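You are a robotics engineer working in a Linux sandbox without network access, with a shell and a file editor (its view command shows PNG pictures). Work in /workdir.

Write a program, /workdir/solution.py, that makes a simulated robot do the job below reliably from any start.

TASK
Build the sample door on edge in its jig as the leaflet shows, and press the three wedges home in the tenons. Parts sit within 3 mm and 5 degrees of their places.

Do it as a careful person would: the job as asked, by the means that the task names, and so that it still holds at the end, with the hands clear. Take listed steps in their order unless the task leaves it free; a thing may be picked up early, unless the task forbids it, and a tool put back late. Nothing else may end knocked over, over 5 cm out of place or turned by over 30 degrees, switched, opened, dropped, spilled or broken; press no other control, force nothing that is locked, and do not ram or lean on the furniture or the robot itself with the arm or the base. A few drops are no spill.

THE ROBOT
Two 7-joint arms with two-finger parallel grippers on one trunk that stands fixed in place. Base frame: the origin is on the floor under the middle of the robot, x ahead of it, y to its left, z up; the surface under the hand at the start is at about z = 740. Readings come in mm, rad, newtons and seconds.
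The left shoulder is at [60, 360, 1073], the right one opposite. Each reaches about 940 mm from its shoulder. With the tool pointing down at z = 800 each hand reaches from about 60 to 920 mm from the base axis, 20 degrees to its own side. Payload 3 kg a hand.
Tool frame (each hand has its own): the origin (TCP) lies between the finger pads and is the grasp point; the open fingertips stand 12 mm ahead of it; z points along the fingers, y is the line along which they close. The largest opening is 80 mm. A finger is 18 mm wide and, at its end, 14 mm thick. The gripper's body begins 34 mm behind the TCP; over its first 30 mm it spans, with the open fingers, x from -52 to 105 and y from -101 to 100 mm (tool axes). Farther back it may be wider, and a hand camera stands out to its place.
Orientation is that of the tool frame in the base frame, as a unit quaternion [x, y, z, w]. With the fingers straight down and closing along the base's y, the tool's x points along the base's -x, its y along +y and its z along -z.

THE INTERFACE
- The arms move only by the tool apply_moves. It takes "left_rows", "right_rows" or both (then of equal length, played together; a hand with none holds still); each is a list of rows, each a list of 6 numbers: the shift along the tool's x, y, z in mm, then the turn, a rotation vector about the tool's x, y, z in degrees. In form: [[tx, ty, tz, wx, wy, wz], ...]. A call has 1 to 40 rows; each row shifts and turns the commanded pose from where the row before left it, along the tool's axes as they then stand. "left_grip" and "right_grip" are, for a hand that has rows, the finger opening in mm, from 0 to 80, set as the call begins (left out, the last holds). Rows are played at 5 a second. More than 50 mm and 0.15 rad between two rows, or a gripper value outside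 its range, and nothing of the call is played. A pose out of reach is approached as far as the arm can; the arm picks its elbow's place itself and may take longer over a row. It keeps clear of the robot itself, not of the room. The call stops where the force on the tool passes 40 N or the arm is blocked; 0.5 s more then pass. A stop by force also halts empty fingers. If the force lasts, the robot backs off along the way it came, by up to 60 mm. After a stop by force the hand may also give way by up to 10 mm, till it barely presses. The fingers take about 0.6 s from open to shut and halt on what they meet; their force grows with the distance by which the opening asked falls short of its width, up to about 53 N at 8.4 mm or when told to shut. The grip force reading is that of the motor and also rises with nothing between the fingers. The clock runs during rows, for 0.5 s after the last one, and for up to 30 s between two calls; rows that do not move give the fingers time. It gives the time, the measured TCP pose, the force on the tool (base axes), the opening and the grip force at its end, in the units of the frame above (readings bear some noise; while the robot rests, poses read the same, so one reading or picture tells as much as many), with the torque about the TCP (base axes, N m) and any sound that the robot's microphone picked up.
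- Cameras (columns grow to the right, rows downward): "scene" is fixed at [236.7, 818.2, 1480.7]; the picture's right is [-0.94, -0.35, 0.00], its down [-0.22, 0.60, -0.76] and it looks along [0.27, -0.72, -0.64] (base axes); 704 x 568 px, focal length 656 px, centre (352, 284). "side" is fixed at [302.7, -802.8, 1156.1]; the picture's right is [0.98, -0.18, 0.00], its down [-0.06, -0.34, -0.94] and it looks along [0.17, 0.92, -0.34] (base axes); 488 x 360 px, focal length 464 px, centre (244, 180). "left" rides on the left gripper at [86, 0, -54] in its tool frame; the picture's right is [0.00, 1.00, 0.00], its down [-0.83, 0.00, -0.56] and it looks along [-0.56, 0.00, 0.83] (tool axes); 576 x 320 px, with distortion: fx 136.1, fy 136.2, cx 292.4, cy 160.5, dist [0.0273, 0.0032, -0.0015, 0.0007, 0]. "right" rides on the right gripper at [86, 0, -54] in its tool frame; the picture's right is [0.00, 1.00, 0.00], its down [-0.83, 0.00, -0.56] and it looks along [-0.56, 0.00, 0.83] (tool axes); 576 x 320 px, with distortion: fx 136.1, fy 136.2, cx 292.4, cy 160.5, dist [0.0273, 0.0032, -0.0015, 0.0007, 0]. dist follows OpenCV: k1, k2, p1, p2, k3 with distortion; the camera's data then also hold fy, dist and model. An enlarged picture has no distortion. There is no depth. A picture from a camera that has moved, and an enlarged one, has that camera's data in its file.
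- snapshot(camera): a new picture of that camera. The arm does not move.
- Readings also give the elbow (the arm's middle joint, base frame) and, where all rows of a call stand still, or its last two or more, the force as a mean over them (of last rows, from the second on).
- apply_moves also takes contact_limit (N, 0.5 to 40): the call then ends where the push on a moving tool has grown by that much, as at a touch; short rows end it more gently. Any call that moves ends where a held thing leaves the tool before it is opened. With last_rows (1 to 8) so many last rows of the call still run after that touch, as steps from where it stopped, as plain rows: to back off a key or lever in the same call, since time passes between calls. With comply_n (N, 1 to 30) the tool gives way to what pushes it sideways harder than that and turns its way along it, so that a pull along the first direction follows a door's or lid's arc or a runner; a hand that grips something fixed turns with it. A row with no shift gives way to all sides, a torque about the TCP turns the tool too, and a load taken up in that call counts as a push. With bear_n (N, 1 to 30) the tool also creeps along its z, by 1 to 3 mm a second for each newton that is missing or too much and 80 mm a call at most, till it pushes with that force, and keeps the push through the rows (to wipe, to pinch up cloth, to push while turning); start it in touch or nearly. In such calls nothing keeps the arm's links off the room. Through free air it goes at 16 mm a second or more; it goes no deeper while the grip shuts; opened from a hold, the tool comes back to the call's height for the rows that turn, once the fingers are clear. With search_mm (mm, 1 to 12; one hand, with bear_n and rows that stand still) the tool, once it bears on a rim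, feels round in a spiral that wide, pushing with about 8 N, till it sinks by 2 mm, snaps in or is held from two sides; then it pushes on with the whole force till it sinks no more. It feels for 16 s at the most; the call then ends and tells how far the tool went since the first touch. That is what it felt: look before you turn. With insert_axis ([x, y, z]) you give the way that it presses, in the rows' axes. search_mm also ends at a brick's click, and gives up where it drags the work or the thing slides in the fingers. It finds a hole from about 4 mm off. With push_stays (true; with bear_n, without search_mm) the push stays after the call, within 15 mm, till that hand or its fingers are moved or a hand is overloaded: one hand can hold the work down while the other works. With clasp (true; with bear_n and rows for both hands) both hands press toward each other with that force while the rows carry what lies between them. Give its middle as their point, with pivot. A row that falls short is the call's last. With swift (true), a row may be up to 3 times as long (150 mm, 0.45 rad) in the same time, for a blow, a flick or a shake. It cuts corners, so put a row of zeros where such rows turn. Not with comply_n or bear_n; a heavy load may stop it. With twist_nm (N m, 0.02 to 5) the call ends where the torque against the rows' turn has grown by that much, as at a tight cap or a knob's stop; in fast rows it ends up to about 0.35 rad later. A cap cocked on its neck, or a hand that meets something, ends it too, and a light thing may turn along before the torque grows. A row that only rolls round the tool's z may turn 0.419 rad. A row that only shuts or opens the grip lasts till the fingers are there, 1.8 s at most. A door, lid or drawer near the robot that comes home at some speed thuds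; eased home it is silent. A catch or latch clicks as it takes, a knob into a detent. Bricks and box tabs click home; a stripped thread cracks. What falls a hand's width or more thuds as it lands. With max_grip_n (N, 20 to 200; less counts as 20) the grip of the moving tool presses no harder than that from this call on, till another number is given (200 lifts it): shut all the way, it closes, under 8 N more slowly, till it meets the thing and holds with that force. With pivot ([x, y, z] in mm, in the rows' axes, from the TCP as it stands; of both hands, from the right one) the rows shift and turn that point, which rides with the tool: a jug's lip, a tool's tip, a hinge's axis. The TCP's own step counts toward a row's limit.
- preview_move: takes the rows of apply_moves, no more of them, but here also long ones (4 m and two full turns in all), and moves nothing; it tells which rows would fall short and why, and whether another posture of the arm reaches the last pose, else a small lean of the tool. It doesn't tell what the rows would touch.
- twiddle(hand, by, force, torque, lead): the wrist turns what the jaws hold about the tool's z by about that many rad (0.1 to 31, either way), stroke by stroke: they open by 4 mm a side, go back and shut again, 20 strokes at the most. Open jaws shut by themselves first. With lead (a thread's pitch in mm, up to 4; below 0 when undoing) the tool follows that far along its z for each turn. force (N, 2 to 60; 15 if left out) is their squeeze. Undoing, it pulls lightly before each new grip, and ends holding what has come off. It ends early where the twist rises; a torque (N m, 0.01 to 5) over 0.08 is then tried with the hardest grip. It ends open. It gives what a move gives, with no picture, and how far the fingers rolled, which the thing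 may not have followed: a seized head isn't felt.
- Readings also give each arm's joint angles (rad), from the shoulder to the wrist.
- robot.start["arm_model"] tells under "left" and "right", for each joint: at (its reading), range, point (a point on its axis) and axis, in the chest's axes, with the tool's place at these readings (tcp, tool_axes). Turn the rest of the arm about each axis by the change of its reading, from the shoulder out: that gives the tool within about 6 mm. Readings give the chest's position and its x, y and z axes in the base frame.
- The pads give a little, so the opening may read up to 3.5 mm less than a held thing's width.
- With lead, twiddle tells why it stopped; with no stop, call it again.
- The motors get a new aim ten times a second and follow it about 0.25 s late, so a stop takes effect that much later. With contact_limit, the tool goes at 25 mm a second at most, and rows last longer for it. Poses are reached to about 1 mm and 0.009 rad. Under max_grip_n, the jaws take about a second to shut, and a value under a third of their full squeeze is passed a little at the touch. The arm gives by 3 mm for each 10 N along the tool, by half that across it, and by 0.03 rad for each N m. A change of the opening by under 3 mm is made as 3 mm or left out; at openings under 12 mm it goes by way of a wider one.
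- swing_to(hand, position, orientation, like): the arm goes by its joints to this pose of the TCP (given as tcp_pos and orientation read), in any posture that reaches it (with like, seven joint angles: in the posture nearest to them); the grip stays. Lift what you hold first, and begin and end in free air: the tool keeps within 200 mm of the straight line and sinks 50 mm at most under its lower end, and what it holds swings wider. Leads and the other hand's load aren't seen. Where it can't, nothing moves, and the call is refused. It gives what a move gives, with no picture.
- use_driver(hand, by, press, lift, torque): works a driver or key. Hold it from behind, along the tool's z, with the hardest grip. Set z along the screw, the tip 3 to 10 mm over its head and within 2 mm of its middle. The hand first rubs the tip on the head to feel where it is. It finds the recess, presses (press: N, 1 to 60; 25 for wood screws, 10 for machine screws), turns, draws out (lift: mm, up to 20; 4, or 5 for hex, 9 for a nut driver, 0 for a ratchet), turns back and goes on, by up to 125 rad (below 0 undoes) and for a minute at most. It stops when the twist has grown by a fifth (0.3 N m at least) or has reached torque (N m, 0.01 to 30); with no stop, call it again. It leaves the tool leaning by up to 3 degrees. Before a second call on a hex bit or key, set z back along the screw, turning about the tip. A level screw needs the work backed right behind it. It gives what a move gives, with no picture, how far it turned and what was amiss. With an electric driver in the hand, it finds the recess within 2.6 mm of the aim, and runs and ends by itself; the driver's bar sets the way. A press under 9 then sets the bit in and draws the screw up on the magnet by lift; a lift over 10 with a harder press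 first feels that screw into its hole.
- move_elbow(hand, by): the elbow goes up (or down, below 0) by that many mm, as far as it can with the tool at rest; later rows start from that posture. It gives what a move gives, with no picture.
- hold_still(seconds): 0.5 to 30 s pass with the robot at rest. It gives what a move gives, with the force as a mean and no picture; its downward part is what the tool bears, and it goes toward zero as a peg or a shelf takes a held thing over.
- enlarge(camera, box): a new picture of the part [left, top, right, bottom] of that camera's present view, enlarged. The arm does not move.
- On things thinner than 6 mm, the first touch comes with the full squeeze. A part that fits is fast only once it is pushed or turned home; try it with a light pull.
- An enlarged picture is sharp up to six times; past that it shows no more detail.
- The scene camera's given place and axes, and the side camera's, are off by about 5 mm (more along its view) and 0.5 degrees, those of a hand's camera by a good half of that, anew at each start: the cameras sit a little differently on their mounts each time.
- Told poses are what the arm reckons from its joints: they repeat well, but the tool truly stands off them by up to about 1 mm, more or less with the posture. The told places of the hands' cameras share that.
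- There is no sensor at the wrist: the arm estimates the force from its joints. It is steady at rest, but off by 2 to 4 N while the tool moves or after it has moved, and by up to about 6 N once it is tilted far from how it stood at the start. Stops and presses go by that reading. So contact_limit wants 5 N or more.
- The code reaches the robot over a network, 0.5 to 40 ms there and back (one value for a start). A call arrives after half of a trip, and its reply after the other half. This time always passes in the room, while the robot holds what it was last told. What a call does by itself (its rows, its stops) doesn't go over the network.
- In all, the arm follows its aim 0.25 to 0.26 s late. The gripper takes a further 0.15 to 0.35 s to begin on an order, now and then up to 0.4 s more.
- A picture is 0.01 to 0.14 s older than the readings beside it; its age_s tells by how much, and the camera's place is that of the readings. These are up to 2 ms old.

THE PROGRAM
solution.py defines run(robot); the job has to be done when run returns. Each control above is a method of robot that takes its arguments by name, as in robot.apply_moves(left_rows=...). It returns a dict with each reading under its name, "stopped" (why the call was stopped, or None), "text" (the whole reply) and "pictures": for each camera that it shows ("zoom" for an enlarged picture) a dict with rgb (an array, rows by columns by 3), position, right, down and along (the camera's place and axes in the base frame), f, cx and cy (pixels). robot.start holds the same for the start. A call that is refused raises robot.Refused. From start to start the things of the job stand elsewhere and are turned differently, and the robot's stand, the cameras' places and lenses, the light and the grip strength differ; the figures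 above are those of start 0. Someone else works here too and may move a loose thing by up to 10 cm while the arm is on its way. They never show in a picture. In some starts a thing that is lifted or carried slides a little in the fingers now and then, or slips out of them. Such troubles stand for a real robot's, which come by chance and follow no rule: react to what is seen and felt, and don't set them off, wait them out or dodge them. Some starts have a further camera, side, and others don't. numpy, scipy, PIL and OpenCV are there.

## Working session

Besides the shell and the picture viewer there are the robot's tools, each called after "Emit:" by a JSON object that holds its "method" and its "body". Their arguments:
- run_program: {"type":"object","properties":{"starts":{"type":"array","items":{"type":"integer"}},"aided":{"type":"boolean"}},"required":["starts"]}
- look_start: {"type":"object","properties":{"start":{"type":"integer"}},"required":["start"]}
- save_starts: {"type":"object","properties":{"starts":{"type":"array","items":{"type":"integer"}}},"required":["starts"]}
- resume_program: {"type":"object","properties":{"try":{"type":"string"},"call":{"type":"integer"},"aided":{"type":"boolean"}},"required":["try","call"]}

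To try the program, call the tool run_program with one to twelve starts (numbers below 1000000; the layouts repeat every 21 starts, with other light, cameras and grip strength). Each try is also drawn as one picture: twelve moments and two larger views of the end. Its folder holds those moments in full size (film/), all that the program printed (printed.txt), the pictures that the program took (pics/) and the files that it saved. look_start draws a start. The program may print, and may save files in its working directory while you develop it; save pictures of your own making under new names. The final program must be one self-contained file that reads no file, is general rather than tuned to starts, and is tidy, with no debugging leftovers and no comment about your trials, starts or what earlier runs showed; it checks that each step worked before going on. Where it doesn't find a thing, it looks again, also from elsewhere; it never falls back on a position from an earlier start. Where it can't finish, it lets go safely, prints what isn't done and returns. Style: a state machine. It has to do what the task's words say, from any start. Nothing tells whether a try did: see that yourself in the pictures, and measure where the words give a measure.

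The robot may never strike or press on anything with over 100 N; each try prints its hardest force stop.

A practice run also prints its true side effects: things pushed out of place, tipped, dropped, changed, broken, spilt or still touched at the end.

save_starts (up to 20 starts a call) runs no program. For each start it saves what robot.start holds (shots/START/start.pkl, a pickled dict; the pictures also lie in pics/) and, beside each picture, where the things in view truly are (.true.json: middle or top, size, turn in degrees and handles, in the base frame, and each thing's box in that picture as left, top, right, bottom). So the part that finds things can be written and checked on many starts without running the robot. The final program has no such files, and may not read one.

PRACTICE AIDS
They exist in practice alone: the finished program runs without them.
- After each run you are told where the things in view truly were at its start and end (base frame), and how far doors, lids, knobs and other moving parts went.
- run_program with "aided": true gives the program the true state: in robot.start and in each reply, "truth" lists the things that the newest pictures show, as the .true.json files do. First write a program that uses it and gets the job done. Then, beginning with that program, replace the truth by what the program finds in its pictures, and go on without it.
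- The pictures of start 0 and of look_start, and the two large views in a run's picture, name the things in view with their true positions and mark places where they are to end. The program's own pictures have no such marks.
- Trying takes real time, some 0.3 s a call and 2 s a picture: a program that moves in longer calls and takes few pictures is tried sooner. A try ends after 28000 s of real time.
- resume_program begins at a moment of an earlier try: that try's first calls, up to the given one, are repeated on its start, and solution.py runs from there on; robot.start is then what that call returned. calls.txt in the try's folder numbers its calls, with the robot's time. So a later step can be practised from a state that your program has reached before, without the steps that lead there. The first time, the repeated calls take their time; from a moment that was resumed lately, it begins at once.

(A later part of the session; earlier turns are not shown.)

```bash
cd /workdir && ls && wc -l src/* && cat src/90_job*
```

```text
build.sh
core.py
data
dev
pics
runs
shots
solution.py
src
src_ctx10
src_ctx5
src_ctx8
src_ctx9
start0
    18 src/00_head.py
   269 src/10_geometry.py
   111 src/20_models.py
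   252 src/30_vision.py
   183 src/40_arm.py
   378 src/50_finding.py
    92 src/55_grasps.py
   266 src/60_cell.py
   443 src/70_hands.py
   236 src/80_door.py
   323 src/90_job.py
  2571 total

# ---------------------------------------------------------------- the job as a state machine

class Job(Fitter):
    """Each state is a method that returns the name of the next state."""

    PATIENCE, STAMINA = 12, 70      # troubles and states allowed for one part

    def __init__(self, robot):
        super().__init__(robot)
        self.state, self.calibrated = "start", False
        self.arm, self.task = self.arms[0], None    # the arm at work and its plan
        self.open = []                              # the seats it works for; none while it clears the way
        self.targets, self.stuck = [], []           # the parts to be taken next, and those that need more room
        self.passes = 0                             # detours since the held part was taken up
        self.searches = 0                           # since a part was last taken up

    def run(self):
        reached, troubles, states = 0, 0, 0
        while self.state != "finish":
            note(f"== {self.state}", job=self)
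            try:
                self.state = getattr(self, self.state)()
            except Exception as trouble:
                print(f"Trouble in state {self.state}: {trouble}")
                note(f"TROUBLE {trouble}", trouble=trouble)
                self.state, troubles = "recover", troubles + 1
            states += 1
            if len(self.built()) > reached:
                reached, troubles, states = len(self.built()), 0, 0
            if troubles >= self.PATIENCE or states >= self.STAMINA:
                self.state = "finish"
        self.finish()

    def start(self):
        views = self.first_look() + self.survey(STATIONS[0])
        self.calibrate(views)
        self.calibrated = True
        self.take_stock(views)
        return "choose"

    def search(self):
        views = self.survey(STATIONS[0])
        leaflet, (pose, match) = self.thing("leaflet"), find_leaflet(views, self.bench)
        note(f"leaflet {match:.2f} moved {np.round(apart(pose, leaflet.pose), 1)}")
        if match > 0.65 and apart(pose, leaflet.pose)[0] > 12:
            leaflet.pose = pose
        self.searches += 1
        self.take_stock(views)
        return "choose"

    def take_stock(self, views):
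        """Find all parts anew.  If some are missing, or the last search did not help, look from more places."""
        if self.searches > 1 or not self.find_parts(views):
            scatter = 25.0 * min(max(self.searches - 1, 0), 3)
            views = views + self.survey(STATIONS[1], scatter=scatter)
            self.find_parts(views + (self.look_round(self.latest.pose[:3, 3], scatter) if self.latest else []))

    def find_parts(self, views):
        """Look for every part that is not in the door.  True if all are found."""
        earlier = self.loose()
        fit(views, self.things[:len(FIXTURES)], station_priors(views), self.things, (4.0, 1.2))
        self.things = [thing for thing in self.things if not thing.loose]
        for seat in self.seats:
            if seat.thing and self.inspect(views, seat)[0] is False:
                self.things.remove(seat.thing)
                seat.fill(None)
        missing = [seat.name for seat in self.seats if not seat.thing]
        for stand, slots, names in (("board rack", RACK_SLOTS, ("red board", "white board")),
                                    ("wedge stand", WEDGE_SLOTS, ("wedge",))):
            for thing in in_slots(views, [self.thing(stand).pose @ slot for slot in slots], names, self.things):
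                if thing.name in missing:
                    missing.remove(thing.name)
                    self.add_loose(thing, earlier)
        hulls = {}
        for kinds in (STILES, RAILS, ("red board",), ("white board",), ("wedge",)):
            colour, possible = SHAPES[kinds[0]].colour, [name for name in kinds if name in missing]
            while names := [name for name in kinds if name in missing]:
                if colour not in hulls:
                    hulls[colour] = Hull(views, colour, self.bench, self.things)
                thing, value = pick_out(hulls[colour], RAILS if kinds is RAILS else possible, self.things)
                note(f"found {thing and thing.name} {value:.2f} {thing and thing.pose[:3, 3]} {thing and thing.pose[2, :3]}")
                if value < 0.35:
                    break
                missing.remove(thing.name if thing.name in names else names[0])
                self.add_loose(thing, earlier)
                hulls[colour].explain([thing], [thing])
        note(f"missing {missing}")
        return not missing

    def add_loose(self, thing, earlier):
        """Take a found part into the stock, with what is known of one that lay in the same place earlier."""
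        thing.loose = True
        thing.sure = thing.shape.colour != "wood" or thing.name in STILES and abs(thing.pose[2, 2]) > 0.9
        for other in earlier:
            if family(other.name) == family(thing.name) and apart(other.pose, thing.pose)[0] < 15:
                thing.attempts = other.attempts
                for pose in (thing.pose @ half_turn for half_turn in HALF_TURNS):
                    if other.sure and other.name in STILES and apart(other.pose, pose)[1] < 20:
                        thing.name, thing.shape, thing.pose, thing.sure = other.name, other.shape, pose, True
        for other in self.loose():
            if other.name == thing.name and thing.name in STILES and other.sure and thing.sure:
                other.sure = thing.sure = False
        self.things.append(thing)

    def finished_door(self):
        return [as_box(block(-165, 165, -18, 18, 0, TENON_TOP + 10), self.jig)]

    def in_the_way(self, thing):
        """True if the thing hinders the building, or the door would hinder taking it."""
        zone = np.array([as_box(block(-175, 175, -30, 30, 0, 300), self.jig),
                         as_box(block(-200, 200, -125, 125, 52, 300), self.jig)])
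        if box_gaps(thing.boxes(), zone).min() < 0:
            return True
        if self.built() or thing.shape.colour != "wood":
            return False
        everything = self.things
        self.things = [other for other in everything if not other.loose or other.shape.colour != "wood"]
        pick = self.plan_pick(thing, None, self.finished_door())
        self.things = everything
        return pick is None or pick.cost > 2.7

    def through_leaflet(self, thing):
        """True if the thing stands through the leaflet's sheet, which it would carry off."""
        on_sheet = inverse(self.thing("leaflet").pose @ SHEET_LEAN) @ thing.pose
        front, back = sorted(moved(on_sheet, np.outer((-1, 1), thing.shape.high * thing.shape.length_axis)), key=first)
        if front[0] > -12 or back[0] < 12:
            return False
        _, across, up = front + (back - front) * front[0] / (front[0] - back[0])
        return abs(across) < SHEET_HALF - 15 and 25 < up < SHEET_RISE

    def choose(self):
        for thing in filter(self.through_leaflet, self.loose()):
            print(f"The {family(thing.name)} is stuck through the leaflet.")
            return "finish" if self.searches else "search"
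        self.task = next((seat for seat in self.seats if seat.thing and not seat.settled), None)
        if self.task:
            return "check"
        step = next((step for step in self.steps if not all(seat.thing for seat in step)), None)
        if step is None:
            return "finish"
        seats = [seat for seat in step if not seat.thing]
        wanted = [thing for thing in self.loose() if any(seat.takes(thing) for seat in seats)]
        wanted = [thing for thing in wanted if thing.sure and thing.name in STILES] or wanted
        if not wanted:
            raise Lost(f"no {seats[0].name} is found")
        hindering = [thing for thing in self.loose() if thing not in wanted and self.in_the_way(thing)]
        self.targets, self.open, self.stuck = hindering or wanted, [] if hindering else seats, []
        note(f"step {seats[0].name} hindering {[(thing.name, thing.pose[:2, 3].round()) for thing in hindering]}")
        self.task = self.best_pick(self.bare(self.targets), EASY, None if hindering else self.onward_costs(seats))
        return "fetch" if self.task else "make_room"

    def loose(self):
        return [thing for thing in self.things if thing.loose]

    def bare(self, things):
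        return [thing for thing in things if not self.covered(thing, self.loose())]

    def best_pick(self, things, limit, onward=None):
        picks = [pick for pick in (self.plan_pick(thing, onward) for thing in things) if pick and pick.cost <= limit]
        return min(picks, key=lambda pick: pick.cost + len(pick.thing.attempts), default=None)

    def make_room(self):
        """No target is easy to take: clear away what lies on or beside one, slide it, or take it as it is."""
        self.stuck = list(self.targets)
        for thing in self.stuck:
            self.stuck += [other for other in self.loose() if other not in self.stuck and self.covered(thing, [other])]
        bare, boxes = self.bare(self.stuck), np.vstack([thing.boxes() for thing in self.stuck])
        gaps = {thing: box_gaps(thing.boxes(), boxes, 110).min() for thing in self.bare(self.loose())
                if thing not in self.stuck and thing.shape.colour == "wood"}
        beside = sorted((thing for thing in gaps if gaps[thing] < 100), key=gaps.get)
        ways = (("fetch", [thing for thing in bare if thing not in self.targets], EASY),
                ("fetch", [thing for thing in beside if gaps[thing] < 20], EASY), ("slide", bare, EASY),
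                ("fetch", beside, EASY), ("slide", bare, 2 * EASY), ("fetch", bare, np.inf),
                ("fetch", self.stuck, np.inf), ("slide", bare + beside, np.inf))
        for state, things, limit in ways:
            for thing in things:
                self.task = self.plan_drag(thing, limit) if state == "slide" else self.best_pick([thing], limit)
                if self.task:
                    self.open = self.open if thing in self.targets else []
                    return state
        raise Trouble(f"the {self.targets[0].name} cannot be grasped")

    def onward_costs(self, seats):
        """A function that prices what follows a grasp: fitting the part at once, or passing it on first."""
        name = seats[0].name
        fitting = {arm: self.seat_grasps(arm, name, seats) for arm in self.arms}

        def onward(arm, grasps):
            costs = np.full(len(grasps.holds), 6.0)
            theirs, their_costs = fitting[self.other(arm)]
            for i in np.argsort(their_costs)[:4]:
                room = self.beside(theirs.holds[i], theirs.widths[i], grasps)
                costs = np.minimum(costs, np.where(room > 6, 2.0 + their_costs[i], np.inf))
            if family(name) == "rail":
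                return costs
            return np.min([costs] + [self.seat_costs(arm, seat, grasps.holds, grasps.widths)[0] for seat in seats], axis=0)

        return onward

    def slide(self):
        self.drag(*self.task)
        return "choose"

    def fetch(self):
        self.arm, self.passes = self.task.arm, 0
        note(f"fetch {self.task.thing.name} at {self.task.thing.pose[:3, 3]} {self.arm.name} cost {self.task.cost:.1f} grasp {self.task.grasp.poses[:3, 3]} z {(self.task.thing.pose @ self.task.grasp.poses)[:3, 2]} width {self.task.grasp.widths} opening {self.task.opening}")
        if not self.take_up(self.task):
            return "choose"
        self.searches = 0
        return "deliver" if self.open else "put_aside"

    def put_aside(self):
        thing = self.arm.held
        if not self.set_down(self.arm, self.finished_door(), self.stuck):
            raise Trouble(f"there is no place for the {thing.name}")
        return "choose" if self.passes == 0 and np.abs(thing.pose[2, :3]).max() > 0.995 else "search"

    def deliver(self):
        """Fit the held part at once if the hold allows it, else pass it to the other hand."""
        arm, thing = self.arm, self.arm.held
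        if not thing.sure:
            self.identify(arm)
        seats, hold = [seat for seat in self.open if seat.takes(thing)], inverse(arm.grip)
        if not seats or self.passes > 4:
            return "put_aside"
        costs = [self.seat_costs(arm, seat, hold[None], np.array([arm.opening]))[0][0] for seat in seats]
        theirs, their_costs = self.seat_grasps(self.other(arm), thing.name, seats)
        their_costs += np.where(self.beside(hold, arm.opening, theirs) > 5, 0, np.inf)
        ours, our_costs = self.seat_grasps(arm, thing.name, seats)
        options = [min(costs), 2 + their_costs.min(initial=np.inf), 4 + our_costs.min(initial=np.inf)]
        note(f"deliver {thing.name} {arm.name} options {np.round(options, 1)}")
        if not np.isfinite(options).any():
            return "put_aside"
        if np.argmin(options) == 0:
            self.task = seats[np.argmin(costs)]
            return "fit_in"
        if np.argmin(options) == 2:
            best, theirs = ours[our_costs.argmin()], grasps_of(thing.name)
            room = np.minimum(self.beside(hold, arm.opening, theirs), self.beside(best.holds, best.widths, theirs))
            their_costs = np.where(room > 2, theirs.costs + (25 - room) / 10, np.inf)
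            if not np.isfinite(their_costs).any():
                return "put_aside"
        self.passes += 1
        self.pass_on(arm, theirs, their_costs)
        self.arm = next(each for each in self.arms if each.held)
        return "deliver"

    def fit_in(self):
        seat, thing = self.task, self.arm.held
        try:
            if self.insert(self.arm, seat):
                return "check"
        except Lost:
            if not self.arm.held and apart(thing.pose, seat.pose(self.jig))[0] < seat.depth + 30:
                self.enter(seat, thing)
            raise
        self.passes += 1
        return "deliver"

    def check(self):
        """Look whether the newest part sits in its place, and the others still do."""
        seat, there = self.task, None
        seat.checks += 1
        for arm in (self.arm, self.other(self.arm)):
            if there is None:
                views = self.view_door(arm, seat)
                there, pose = self.inspect(views, seat)
        gone = [other.name for other in self.seats if other.thing and other is not seat
                and self.inspect(views, other)[0] is False] + [seat.name] * (there is False)
        if gone and seat.checks < 3:
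            raise Lost(f"the {gone[0]} does not sit in its place")
        rise = seat.rise(self.jig, pose)
        if (rise > 2.5 or seat.name == "wedge" and not seat.snapped) and seat.checks < 4:
            self.task = seat, pose
            return "press"
        seat.settled = True
        if rise > 4.5 and family(seat.name) != "board":
            seat.thing.pose, seat.thing.loose = pose, True
            seat.fill(None)
        elif len(self.built()) == 1:
            seat.thing.pose = pose
        return "choose"

    def press(self):
        self.press_down(*self.task)
        return "choose"

    def get_clear(self, arm):
        if arm.gaps(arm.tool, self.obstacles(arm), None, arm.load())[0] < 15:
            self.lift(arm, 50)

    def recover(self):
        """Carry on with a part that is still in a hand; else take stock again."""
        holder = next((arm for arm in self.arms if arm.held), None)
        self.passes += 2
        if holder and self.passes > 9:
            self.lower(holder, 300)
        for arm in sorted(self.arms, key=lambda arm: arm is holder):
            self.get_clear(arm)
        if not (holder and holder.held):
            return "search" if self.calibrated else "start"
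        self.arm = holder
        if self.passes < 7:
            self.measure_grip(holder)
        return "deliver" if self.open and self.passes < 5 else "put_aside"

    def empty_hand(self, arm):
        if arm.held and not self.set_down(arm):
            self.lower(arm, 300)

    def finish(self):
        for action, arm in itertools.product((self.get_clear, self.empty_hand, self.park), self.arms):
            try:
                action(arm)
            except (Trouble, self.robot.Refused) as trouble:
                print(f"Trouble at the end: {trouble}")
        undone = [seat.name for seat in self.seats if not seat.settled]
        print("Not done: " + ", ".join(undone) if undone else "The door is built and wedged.")


def run(robot):
    Job(robot).run()
```

```bash
cd /workdir && cat src/00_head.py src/20_models.py src/40_arm.py src/55_grasps.py
```

```text
"""Build the sample door on edge in its jig and press the three wedges home.

The parts are known solids.  They are found by carving a voxel volume out of hand-camera
pictures and are then placed exactly by fitting their edges.  A state machine follows the
leaflet: hinge stile, three rails, red, white and red boards, lock stile, wedges.

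Units are mm and rad unless a name says degrees.  Poses are 4 x 4 matrices; a twist is a
shift followed by a rotation vector.
"""
import functools
import itertools

import cv2
import numpy as np
from scipy import ndimage
from scipy.spatial import ConvexHull
from scipy.spatial.transform import Rotation


# ---------------------------------------------------------------- the kit, the bench and the hand
# A part's x runs along the door, its y through the door and its z upward, as it sits when built.

PITCH, SLOT, GROOVE = 132.0, 4.9, 6.0       # between rails; half width and depth of the grooves
JIG_FLOOR, STILE_HALF = 8.0, 18.0
RAIL_HALF, SHOULDER_LOW, SHOULDER_HIGH, FORK_DEPTH = 88.5, -69.5, 50.5, 18.0
BOARD_HALF, WEDGE_HALF = 21.7, 19.0
SHEET_RUN, SHEET_RISE, SHEET_HALF = 151.0, 265.0, 210.0
SHEET_LEAN = turn(Y, np.degrees(np.arctan2(SHEET_RUN, SHEET_RISE)))
STILES, RAILS = ("hinge stile", "lock stile"), ("lock rail", "end rail")


def family(name):
    return name.split()[-1]


def jig_shape():
    walls = mirrored(mirrored([block(45, 180, 11.5, 40, JIG_FLOOR, 26)], 1)
                     + [block(160.7, 180, -11.5, 11.5, JIG_FLOOR, 26)], 0)
    pieces = [block(-180, 180, -40, 40, 0, JIG_FLOOR)] + walls
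    return Shape(pieces, "grey", [as_box(piece) for piece in pieces], spacing=7)


def stand_shape(half_x, half_y, height, slots=()):
    rims = [[(x + a * 5, b * 11.6, height), (x + c * 5, d * 11.6, height)] for x in slots
            for a, b, c, d in ((-1, -1, 1, -1), (1, -1, 1, 1), (1, 1, -1, 1), (-1, 1, -1, -1))]
    return Shape([block(-half_x, half_x, -half_y, half_y, 0, height)], "grey", lines=rims, spacing=7)


def stile_shape(through):
    """The hinge stile is grooved on top; the lock stile underneath, and its mortises go through."""
    low, high = (GROOVE - 18, 18) if through else (-18, 18 - GROOVE)
    core = [block(11.5, PITCH - 11.5, -SLOT, SLOT, low, high),
            block(PITCH + 11.5, 144.4, -SLOT, SLOT, low, high), block(144.4, 160, -SLOT, SLOT, -18, 18)]
    floor = [] if through else [block(-160, 160, -SLOT, SLOT, -18, -3)]
    cheeks = mirrored([block(-160, 160, SLOT, 11, -18, 18)], 1)
    return Shape(cheeks + mirrored(core, 0) + floor, "wood", spacing=7)


def rail_shape(both_grooves):
    """An end rail is grooved on its +x side, the lock rail on both sides."""
    root = RAIL_HALF - FORK_DEPTH
    pieces = mirrored([block(-18, 18, SLOT, 11, SHOULDER_LOW, SHOULDER_HIGH)], 1) + [
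        block(-18 + GROOVE * both_grooves, 18 - GROOVE, -SLOT, SLOT, SHOULDER_LOW, SHOULDER_HIGH),
        loft((SHOULDER_LOW, -11, 11, 4.5), (-85.5, -11, 11, 4.5), (-RAIL_HALF, -9.2, 9.2, 4.5)),
        block(-11, 11, -4.5, 4.5, SHOULDER_HIGH, root)]
    pieces += mirrored([loft((root, 2.2, 11, 4.5), (84.6, 4.2, 11, 4.5), (RAIL_HALF, 4.75, 9, 4.5))], 0)
    boxes = [as_box(block(-18, 18, -11, 11, SHOULDER_LOW, SHOULDER_HIGH)),
             as_box(block(-11, 11, -4.5, 4.5, -RAIL_HALF, RAIL_HALF))]
    return Shape(pieces, "wood", boxes)


def board_shape(colour):
    """A box with all its edges bevelled."""
    core = block(-51.2, 51.2, -2.3, 2.3, 2.2 - BOARD_HALF, BOARD_HALF - 2.2)
    return Shape([np.vstack([core + 2.2 * np.sign(core) * axis for axis in (X, Y, Z)])], colour)


def wedge_shape():
    return Shape([loft((-WEDGE_HALF, -2.2, 2.2, 3.6), (-17.7, -2.5, 2.5, 4.3), (17.4, -6.85, 6.85, 4.3),
                       (WEDGE_HALF, -6.25, 6.25, 3.8))], "brown", spacing=3)


def leaflet_shape():
    """The leaning sheet and its prop; the origin is the middle of its foot, x leads away from the reader."""
    run, rise, depth, half = SHEET_RUN, SHEET_RISE, 193.0, SHEET_HALF
    sheet = np.array([(x + dx, y, z) for x, z in ((0, 0), (run, rise)) for dx in (0, 1) for y in (-half, half)])
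    boxes = [as_box(block(0, 12, -half, half, 0, np.hypot(run, rise)), SHEET_LEAN),
             as_box(block(20, depth, -half, half, 0, 4)),
             as_box(block(run - 60, depth - 25, -half, half, 0, 110)),
             as_box(block(run - 20, run + 35, -half, half, 110, 220))]
    return Shape([sheet], "white", boxes, spacing=10)


SHAPES = {"hinge stile": stile_shape(False), "lock stile": stile_shape(True),
          "end rail": rail_shape(False), "lock rail": rail_shape(True),
          "red board": board_shape("red"), "white board": board_shape("white"),
          "wedge": wedge_shape(),
          "jig": jig_shape(), "rail stand": stand_shape(130, 58, 24, (-35, 35, 105)),
          "wedge stand": stand_shape(75, 25, 16), "board rack": stand_shape(131, 68, 16),
          "leaflet": leaflet_shape()}

# The fixtures are screwed to the bench.  Its frame lies under the jig's middle, x across the jig.
BENCH_HEIGHT = 740.0
FIXTURES = {"jig": turn(Z, 90), "rail stand": shift(-45, 290), "wedge stand": shift(-40, 405),
            "board rack": shift(-45, -300)}
BENCH_TOP = block(-255, 345, -1500, 480, -40, 0)
SURROUNDINGS = np.array([as_box(BENCH_TOP), as_box(block(375, 500, -1500, 1500, -700, 1500)),
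                         as_box(block(-255, 345, -1500, -530, 0, 35)),
                         as_box(block(110, 345, -1500, -640, 0, 280)),
                         as_box(block(-255, 500, 720, 1500, -700, 1500))])
WORK_AREA = block(-345, 375, -530, 560, 0, 0)
RACK_SLOTS = [shift(44 * i - 110, 0, 5 + BOARD_HALF) @ turn(Z, 90) for i in range(6)]
WEDGE_SLOTS = [shift(48 * i - 48, 0, 4 + WEDGE_HALF) @ turn(Z, 90) for i in range(3)]

# The hand in its tool frame: body, flange, wrist, side box, camera and the camera's stalk.
HAND_BODY = np.array([as_box(block(-21, 21, -103, 103, -110, -34)), as_box(block(-33, 33, -33, 33, -110, -91)),
                      as_box(block(-46, 46, -103, 103, -155, -109)), as_box(block(-50, 50, -50, 50, -295, -155)),
                      as_box(block(-54, -27, -17, 17, -85, -45)),
                      as_box(block(-13.5, 13.5, -14, 14, -14, 13), shift(92.5, 0, -66) @ turn(Y, -34)),
                      rod_box(np.array([85.0, 0, -72]), np.array([25.0, 0, -99]), 7)])
FINGERS = np.array([as_box(piece) for piece in mirrored(
    [block(-9.3, 9.3, 0, 14.7, -6, 12), block(-10, 10, 7, 20, -16, -6), block(-11, 11, 10, 26.5, -34, -16)], 1)])


def hand_boxes(opening):
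    """Boxes round the hand at that opening; for several openings, a stack of such sets."""
    boxes = np.tile(np.vstack([FINGERS, HAND_BODY]), (*np.shape(opening), 1, 1))
    boxes[..., :len(FINGERS), 1] += np.multiply.outer(opening, np.sign(FINGERS[:, 1]) / 2)
    return boxes

# ---------------------------------------------------------------- arms

DOWN = frame(np.diag([-1.0, 1.0, -1.0]))
READY = np.array([0.0, 0.0, 0.0, 2.1, 0.0, 1.0, 0.0])


class Trouble(Exception):
    """A step did not go as planned."""


class Lost(Trouble):
    """A thing is not where it was thought to be."""


def rotation_errors(wanted, actual):
    return Rotation.from_matrix(wanted @ actual.transpose(0, 2, 1)).as_rotvec()


class Arm:
    """One arm: its kinematics, its latest readings and what it holds."""

    def __init__(self, name, start):
        self.name, self.side = name, 1 if name == "left" else -1
        model = start["arm_model"][name]
        chest = frame(np.transpose(start["chest axes"]), start["chest position"])
        self.zero, (self.low, self.high) = np.array(model["at"]), np.transpose(model["range"])
        self.pivots, self.axes = moved(chest, model["point"]), unit(model["axis"]) @ chest[:3, :3].T
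        self.tool_zero = chest @ frame(Rotation.from_matrix(np.transpose(model["tool_axes"])).as_matrix(),
                                       model["tcp"])
        self.read(start)
        picture = start["pictures"][name]
        axes = Rotation.from_matrix(np.column_stack([picture["right"], picture["down"], picture["along"]]))
        self.mount = inverse(frame(self.tool_zero[:3, :3], self.tool[:3, 3])) @ frame(
            axes.as_matrix(), picture["position"])
        self.camera = Camera(name, picture)
        self.rest = shift(300, 450 * self.side, BENCH_HEIGHT + 390) @ DOWN
        self.rest_joints = self.postures(self.rest)[0]
        self.held, self.grip = None, None       # the held thing and its pose in the tool frame

    def read(self, reply):
        self.tool = frame(Rotation.from_quat(reply[self.name + "_orientation"]).as_matrix(),
                          reply[self.name + "_tcp_pos"])
        self.joints = np.array(reply[self.name + "_joint angles"])
        self.opening = reply[self.name + "_gripper_width"]
        self.force = np.array(reply[self.name + "_ft_force"])

    def forward(self, joints):
        """For rows of joint angles: tool poses, and each joint's pivot and axis."""
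        joints = np.atleast_2d(joints)
        axes, place = np.eye(3)[None], np.zeros((1, 3))
        pivots, directions = np.empty((2, len(joints), 7, 3))
        for i, (pivot, axis) in enumerate(zip(self.pivots, self.axes)):
            pivots[:, i], directions[:, i] = axes @ pivot + place, axes @ axis
            angle, cross = (joints[:, i] - self.zero[i])[:, None, None], np.cross(np.eye(3), axis)
            axes = axes @ (np.eye(3) + np.sin(angle) * cross + (1 - np.cos(angle)) * (cross @ cross))
            place = pivots[:, i] - axes @ pivot
        tools = np.tile(np.eye(4), (len(joints), 1, 1))
        tools[:, :3, :3], tools[:, :3, 3] = axes @ self.tool_zero[:3, :3], axes @ self.tool_zero[:3, 3] + place
        return tools, pivots, directions

    def solve(self, tools, joints, rounds=25):
        """Joint angles for the tool poses, from the given ones on, and which poses were reached."""
        tools = np.reshape(tools, (-1, 4, 4))
        joints = np.array(np.broadcast_to(joints, (len(tools), 7)))
        for count in range(rounds + 1):
            now, pivots, axes = self.forward(joints)
            error = np.hstack([(tools[:, :3, 3] - now[:, :3, 3]) / 300,
                               rotation_errors(tools[:, :3, :3], now[:, :3, :3])])
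            size = np.linalg.norm(error, axis=1, keepdims=True)
            if count == rounds:
                return joints, size[:, 0] < 0.004
            rates = np.concatenate([np.cross(axes, now[:, None, :3, 3] - pivots) / 300, axes], axis=2)
            ease = (READY - joints) * (0.15, 0, 0.15, 0, 0.05, 0, 0) * (count < rounds - 4)
            rest = error * np.minimum(1, 0.6 / np.maximum(size, 1e-9)) - (ease[:, None] @ rates)[:, 0]
            square = rates.transpose(0, 2, 1) @ rates + 0.004 * np.eye(6)
            joints = np.clip(joints + ease + (rates @ np.linalg.solve(square, rest[..., None]))[..., 0],
                             self.low, self.high)

    def postures(self, tools):
        """An easy posture for each tool pose and its strain, which is infinite out of reach."""
        tools = np.reshape(tools, (-1, 4, 4))
        seeds = np.tile(READY, (len(tools), 1))
        wrist = tools[:, :3, 3] - 200 * tools[:, :3, 2] - self.pivots[0]
        seeds[:, 0] = np.arctan2(wrist[:, 1], wrist[:, 0]) * np.sign(self.axes[0, 2])
        now, _, axes = self.forward(seeds)
        spin = Rotation.from_matrix(tools[:, :3, :3] @ now[:, :3, :3].transpose(0, 2, 1)).as_quat()
        roll = 2 * np.arctan2((spin[:, :3] * axes[:, 6]).sum(1), spin[:, 3])
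        middle = (self.low[6] + self.high[6]) / 2
        seeds[:, 6] = np.clip((roll - middle + np.pi) % (2 * np.pi) - np.pi + middle, self.low[6], self.high[6])
        joints, reached = self.solve(tools, seeds)
        return joints, np.where(reached, self.strain(joints), np.inf)

    def reach_costs(self, tools, costs, obstacles):
        """The costs with the strain of each pose added; infinite out of reach or where a link is blocked."""
        costs, free = np.array(costs, float), np.flatnonzero(np.isfinite(costs))
        if len(free):
            joints, strain = self.postures(tools[free])
            costs[free] += np.where(least_gaps(self.link_boxes(joints)[:, 1:], obstacles) > 5, strain, np.inf)
        return costs

    def strain(self, joints):
        """Grows as joints near their ends or the elbow nears the stretch."""
        room = np.minimum(joints - self.low, self.high - joints)
        room[:, 3] = np.minimum(room[:, 3], joints[:, 3] - 0.55)
        cost = (np.maximum(0.5 - room, 0) ** 2).sum(1) * 12 + 0.15 * joints[:, 4] ** 2
        return np.where(room.min(1) > 0.1, cost, np.inf)

    def link_boxes(self, joints):
        """For rows of joint angles, boxes round the upper arm, the forearm and the wrist."""
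        shoulder, elbow, wrist = self.forward(joints)[1][:, [0, 3, 4]].transpose(1, 0, 2)
        along = unit(wrist - elbow)
        return np.stack([rod_box(shoulder, elbow, 70), rod_box(elbow - 60 * along, wrist - 150 * along, 70),
                         rod_box(wrist - 150 * along, wrist + 55 * along, 72)], 1)

    def boxes(self, tool=None, joints=None):
        """Boxes round the whole arm, as it stands or in the given posture."""
        tool, joints = (self.tool, self.joints) if tool is None else (tool, joints)
        return np.vstack([moved_boxes(tool, hand_boxes(self.opening)), self.link_boxes(joints)[0], self.base_box()])

    def base_box(self):
        return rod_box(self.pivots[0] - 340 * Z, self.pivots[0] + 70 * Z, 95)

    def gaps(self, tools, obstacles, opening=None, load=None, joints=None):
        """For each tool pose, the least gap from the obstacles to the hand, its load and (with joints) the links."""
        tools = np.reshape(tools, (-1, 4, 4))
        sets = [moved_boxes(tools, hand_boxes(self.opening if opening is None else opening))]
        if load is not None:
            sets.append(moved_boxes(tools, load))
        if joints is not None:
            sets.append(self.link_boxes(joints)[:, 1:])
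        return least_gaps(np.concatenate(sets, 1), obstacles)

    def load(self):
        return None if self.held is None else self.held.boxes(self.grip)

    def plain_detours(self, ends):
        """Lists of postures to go by between two postures: none, then higher ones, then random ones."""
        yield []
        tools = self.forward(ends)[0]
        for height, back in itertools.product((0, 50, 110, 180), (0, 80, 160)):
            lifted = [shift(-back, 0, tools[:, 2, 3].max() + height - tool[2, 3]) @ tool for tool in tools]
            joints, reached = self.solve(lifted, ends)
            yield from (joints[pick] for pick in ([0], [1], [0, 1]) if reached[pick].all())
        chance = np.random.default_rng(0)
        yield from (ends + chance.normal(0, spread, (2, 7)) for spread in np.linspace(0.15, 0.5, 80))

    def winding_detours(self, goal, path):
        """Ever longer chains of random postures, for getting out of a corner."""
        chance, chains = np.random.default_rng(0), [[self.joints]]
        for _ in range(600):
            chain = chains[int(len(chains) * chance.random() ** 0.5)]
            step = chain[-1] + 0.1 * (goal - chain[-1]) + chance.normal(0, 0.15, 7)
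            if path([chain[-1], step]) is not None:
                chains.append(chain + [step])
                yield chains[-1][1:]

    def routes(self, goal, obstacles, winding=False):
        """Paths of tool poses that lead to the goal posture clear of the obstacles, the plainest first."""
        ends = np.array([self.joints, goal])
        gaps = self.gaps(self.forward(ends)[0], obstacles, None, self.load(), ends)
        needed = np.clip(0.85 * gaps.min(), 0.3, 15)

        def path(stops):
            stops = np.clip(stops, self.low, self.high)
            joints = np.vstack([np.linspace(a, b, 2 + int(self.travel(a, b) / 12))[1:]
                                for a, b in zip(stops, stops[1:])])
            tools = self.forward(joints)[0]
            least = np.where(np.abs(joints - self.joints).max(1) < 0.08, min(needed, gaps[0]), needed)
            free = all((self.gaps(tools[k::3], obstacles, None, self.load(), joints[k::3]) >= least[k::3]).all()
                       for k in range(min(3, len(tools))))
            return tools if free else None

        if gaps[1] >= needed:
            for via in itertools.chain(self.plain_detours(ends), self.winding_detours(goal, path) if winding else ()):
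                if (tools := path([self.joints, *via, goal])) is not None:
                    yield tools

    def travel(self, a, b):
        """Roughly how far the hand's corners move between two postures."""
        tools = self.forward(np.linspace(a, b, 5))[0]
        return sum(max(d, 3.5 * angle) for d, angle in map(apart, tools, tools[1:]))


# ---------------------------------------------------------------- grasps

# Where the fingers may pinch each family of parts: closing axis, width, places.
STILE_SITES = [(x, 0, 0) for x in (0, -20, 20, -45, 45, -70, 70, -95, 95, -115, 115, -148, 148)]
RAIL_SITES = [(0, 0, z) for z in (-57, -35, -10, 15, 38)]
TENON_SITES = [(0, 0, 64), (0, 0, -80)]     # no edge of a pad may lie along the fork's root, where it can catch
SITES = {"stile": [(Y, 22, STILE_SITES + [(x, 0, 9) for x, _, _ in STILE_SITES]), (Z, 36, STILE_SITES)],
         "rail": [(X, 36, RAIL_SITES), (Y, 22, RAIL_SITES), (Y, 9, TENON_SITES), (X, 22, TENON_SITES)],
         "board": [(Y, 9, [(x, 0, z) for x in (0, -8, 8, -16, 16, -24, 24, -40, 40) for z in (-13, 13)]),
                   (Z, 43.4, [(x, 0, 0) for x in (0, -20, 20, -40, 40)])],
         "wedge": [(Y, 8.6, [(0, 0, z) for z in (13, 8, 0, -11)]), (X, 13.9, [(0, 0, 11)])]}
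PAD = np.array([(x, 0, z) for x in np.linspace(-7.5, 7.5, 5) for z in np.linspace(-3.5, 10.5, 5)])
PAD_MIDDLE = 3.5
SIGHT = unit((-86, 0, 54 + PAD_MIDDLE))     # from the hand's camera to the pads


def along_z(poses, distance):
    return offset(poses, poses[..., :3, 2] * distance)


class Grasps:
    """Tool poses in a part's frame before and after the fingers shut, widths, and costs for weak holds.

    The two poses differ where the hand comes rolled, so that the fingers turn the part to lie flat on them.
    """

    def __init__(self, poses, holds, widths, costs):
        self.poses, self.holds, self.widths, self.costs = poses, holds, widths, costs

    def __getitem__(self, index):
        return Grasps(self.poses[index], self.holds[index], self.widths[index], self.costs[index])


def pad_shares(shape, poses, axis, width):
    """How much of the worse pad lies on the part."""
    points, closing = posed_points(poses, PAD), poses[:, None, :3, 1]
    shares = []
    for side in (1, -1):
        way = (side * width / 2 - points @ axis) / (closing @ axis)
        inside = shape.outside((points + way[..., None] * closing).reshape(-1, 3)) < 0
        shares.append(inside.reshape(len(poses), -1).mean(1))
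    return np.min(shares, axis=0)


@functools.cache
def grasps_of(name, rolls=(0,)):
    shape, sets = SHAPES[name], []
    for (axis, width, places), roll in itertools.product(SITES[family(name)], rolls):
        across = np.roll(axis, 1)
        turns = np.array([frame(np.column_stack([np.cross(side * axis, across), side * axis, across])) @ turn(Y, angle)
                          @ shift(z=-PAD_MIDDLE - back) for side in (1, -1) for angle in range(0, 360, 15)
                          for back in ((0, 3.5, 7) if roll == 0 else (0, 2, 4, 6, 8))])
        holds, poses = (np.vstack([shift(*place) @ turn(shape.length_axis, angle) @ turns for place in places])
                        for angle in (0, roll))
        share = pad_shares(shape, poses, axis, width - (2.0 if shape.colour == "wood" else 6.0))
        boxes = moved_boxes(holds, hand_boxes(width + 6))
        good = ((share > 0.23) & (least_gaps(boxes[:, :len(FINGERS)], shape.boxes) > 0.9)
                & (least_gaps(boxes[:, len(FINGERS):], shape.boxes) > 4))
        lever = np.linalg.norm(holds[:, :3, 3], axis=1) * (0.016 if family(name) == "stile" else 0.006)
        costs = lever ** 2 + 2.5 * (1 - share) ** 2 + abs(roll) / 10
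        if name == "wedge":     # seen end on, it shows too little; held by its edges, its tip has to stay free
            costs += 200 * np.maximum(np.abs(holds[:, 2, :3] @ SIGHT) - 0.8, 0) ** 2
            costs += 15 * axis[0] * np.maximum(holds[:, 2, 2], 0)
        sets.append((poses[good], holds[good], np.full(good.sum(), width + 0.3 * abs(roll)), costs[good]))
    return Grasps(*map(np.concatenate, zip(*sets)))


def way_in(tools):
    """Unit vectors along which the open hand comes to a grasp: along its fingers and from above."""
    closing = tools[..., :3, 1]
    return unit(unit(closing * closing[..., 2:] - Z) + tools[..., :3, 2])


def free_grasps(pose, grasps, obstacles):
    """For each grasp of a part that lies in that pose: its cost, infinite if blocked, and the opening to come with."""
    tools = pose @ grasps.poses
    costs, openings = np.full(len(tools), np.inf), np.zeros(len(tools))
    left = np.flatnonzero(tools[:, 2, 2] < -0.1)
    for play, need, cost in ((13, 4, 0), (7, 3, 0.5), (3.5, 1.5, 1.5), (1.2, 0.4, 4)):
        opening = np.minimum(grasps.widths[left] + 2 * play, 80)
        boxes = moved_boxes(tools[left], hand_boxes(opening))
        body = least_gaps(boxes[:, len(FINGERS):], obstacles, 15)
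        fingers = least_gaps(boxes[:, :len(FINGERS)], obstacles, 5)
        free = (body > 3) & (fingers > min(need, 1.5))
        for back in (15, 35, 60):
            before = offset(tools[left[free]], -back * way_in(tools[left[free]]))
            free[free] = least_gaps(moved_boxes(before, hand_boxes(opening[free])), obstacles, 5) > need
        costs[left[free]] = (cost + 0.1 * (15 - body) + 0.1 * (5 - fingers))[free]
        openings[left[free]] = opening[free]
        left = left[~free & (body > 3)]
    return costs + grasps.costs + 1.5 * (1 + tools[:, 2, 2]), openings
```

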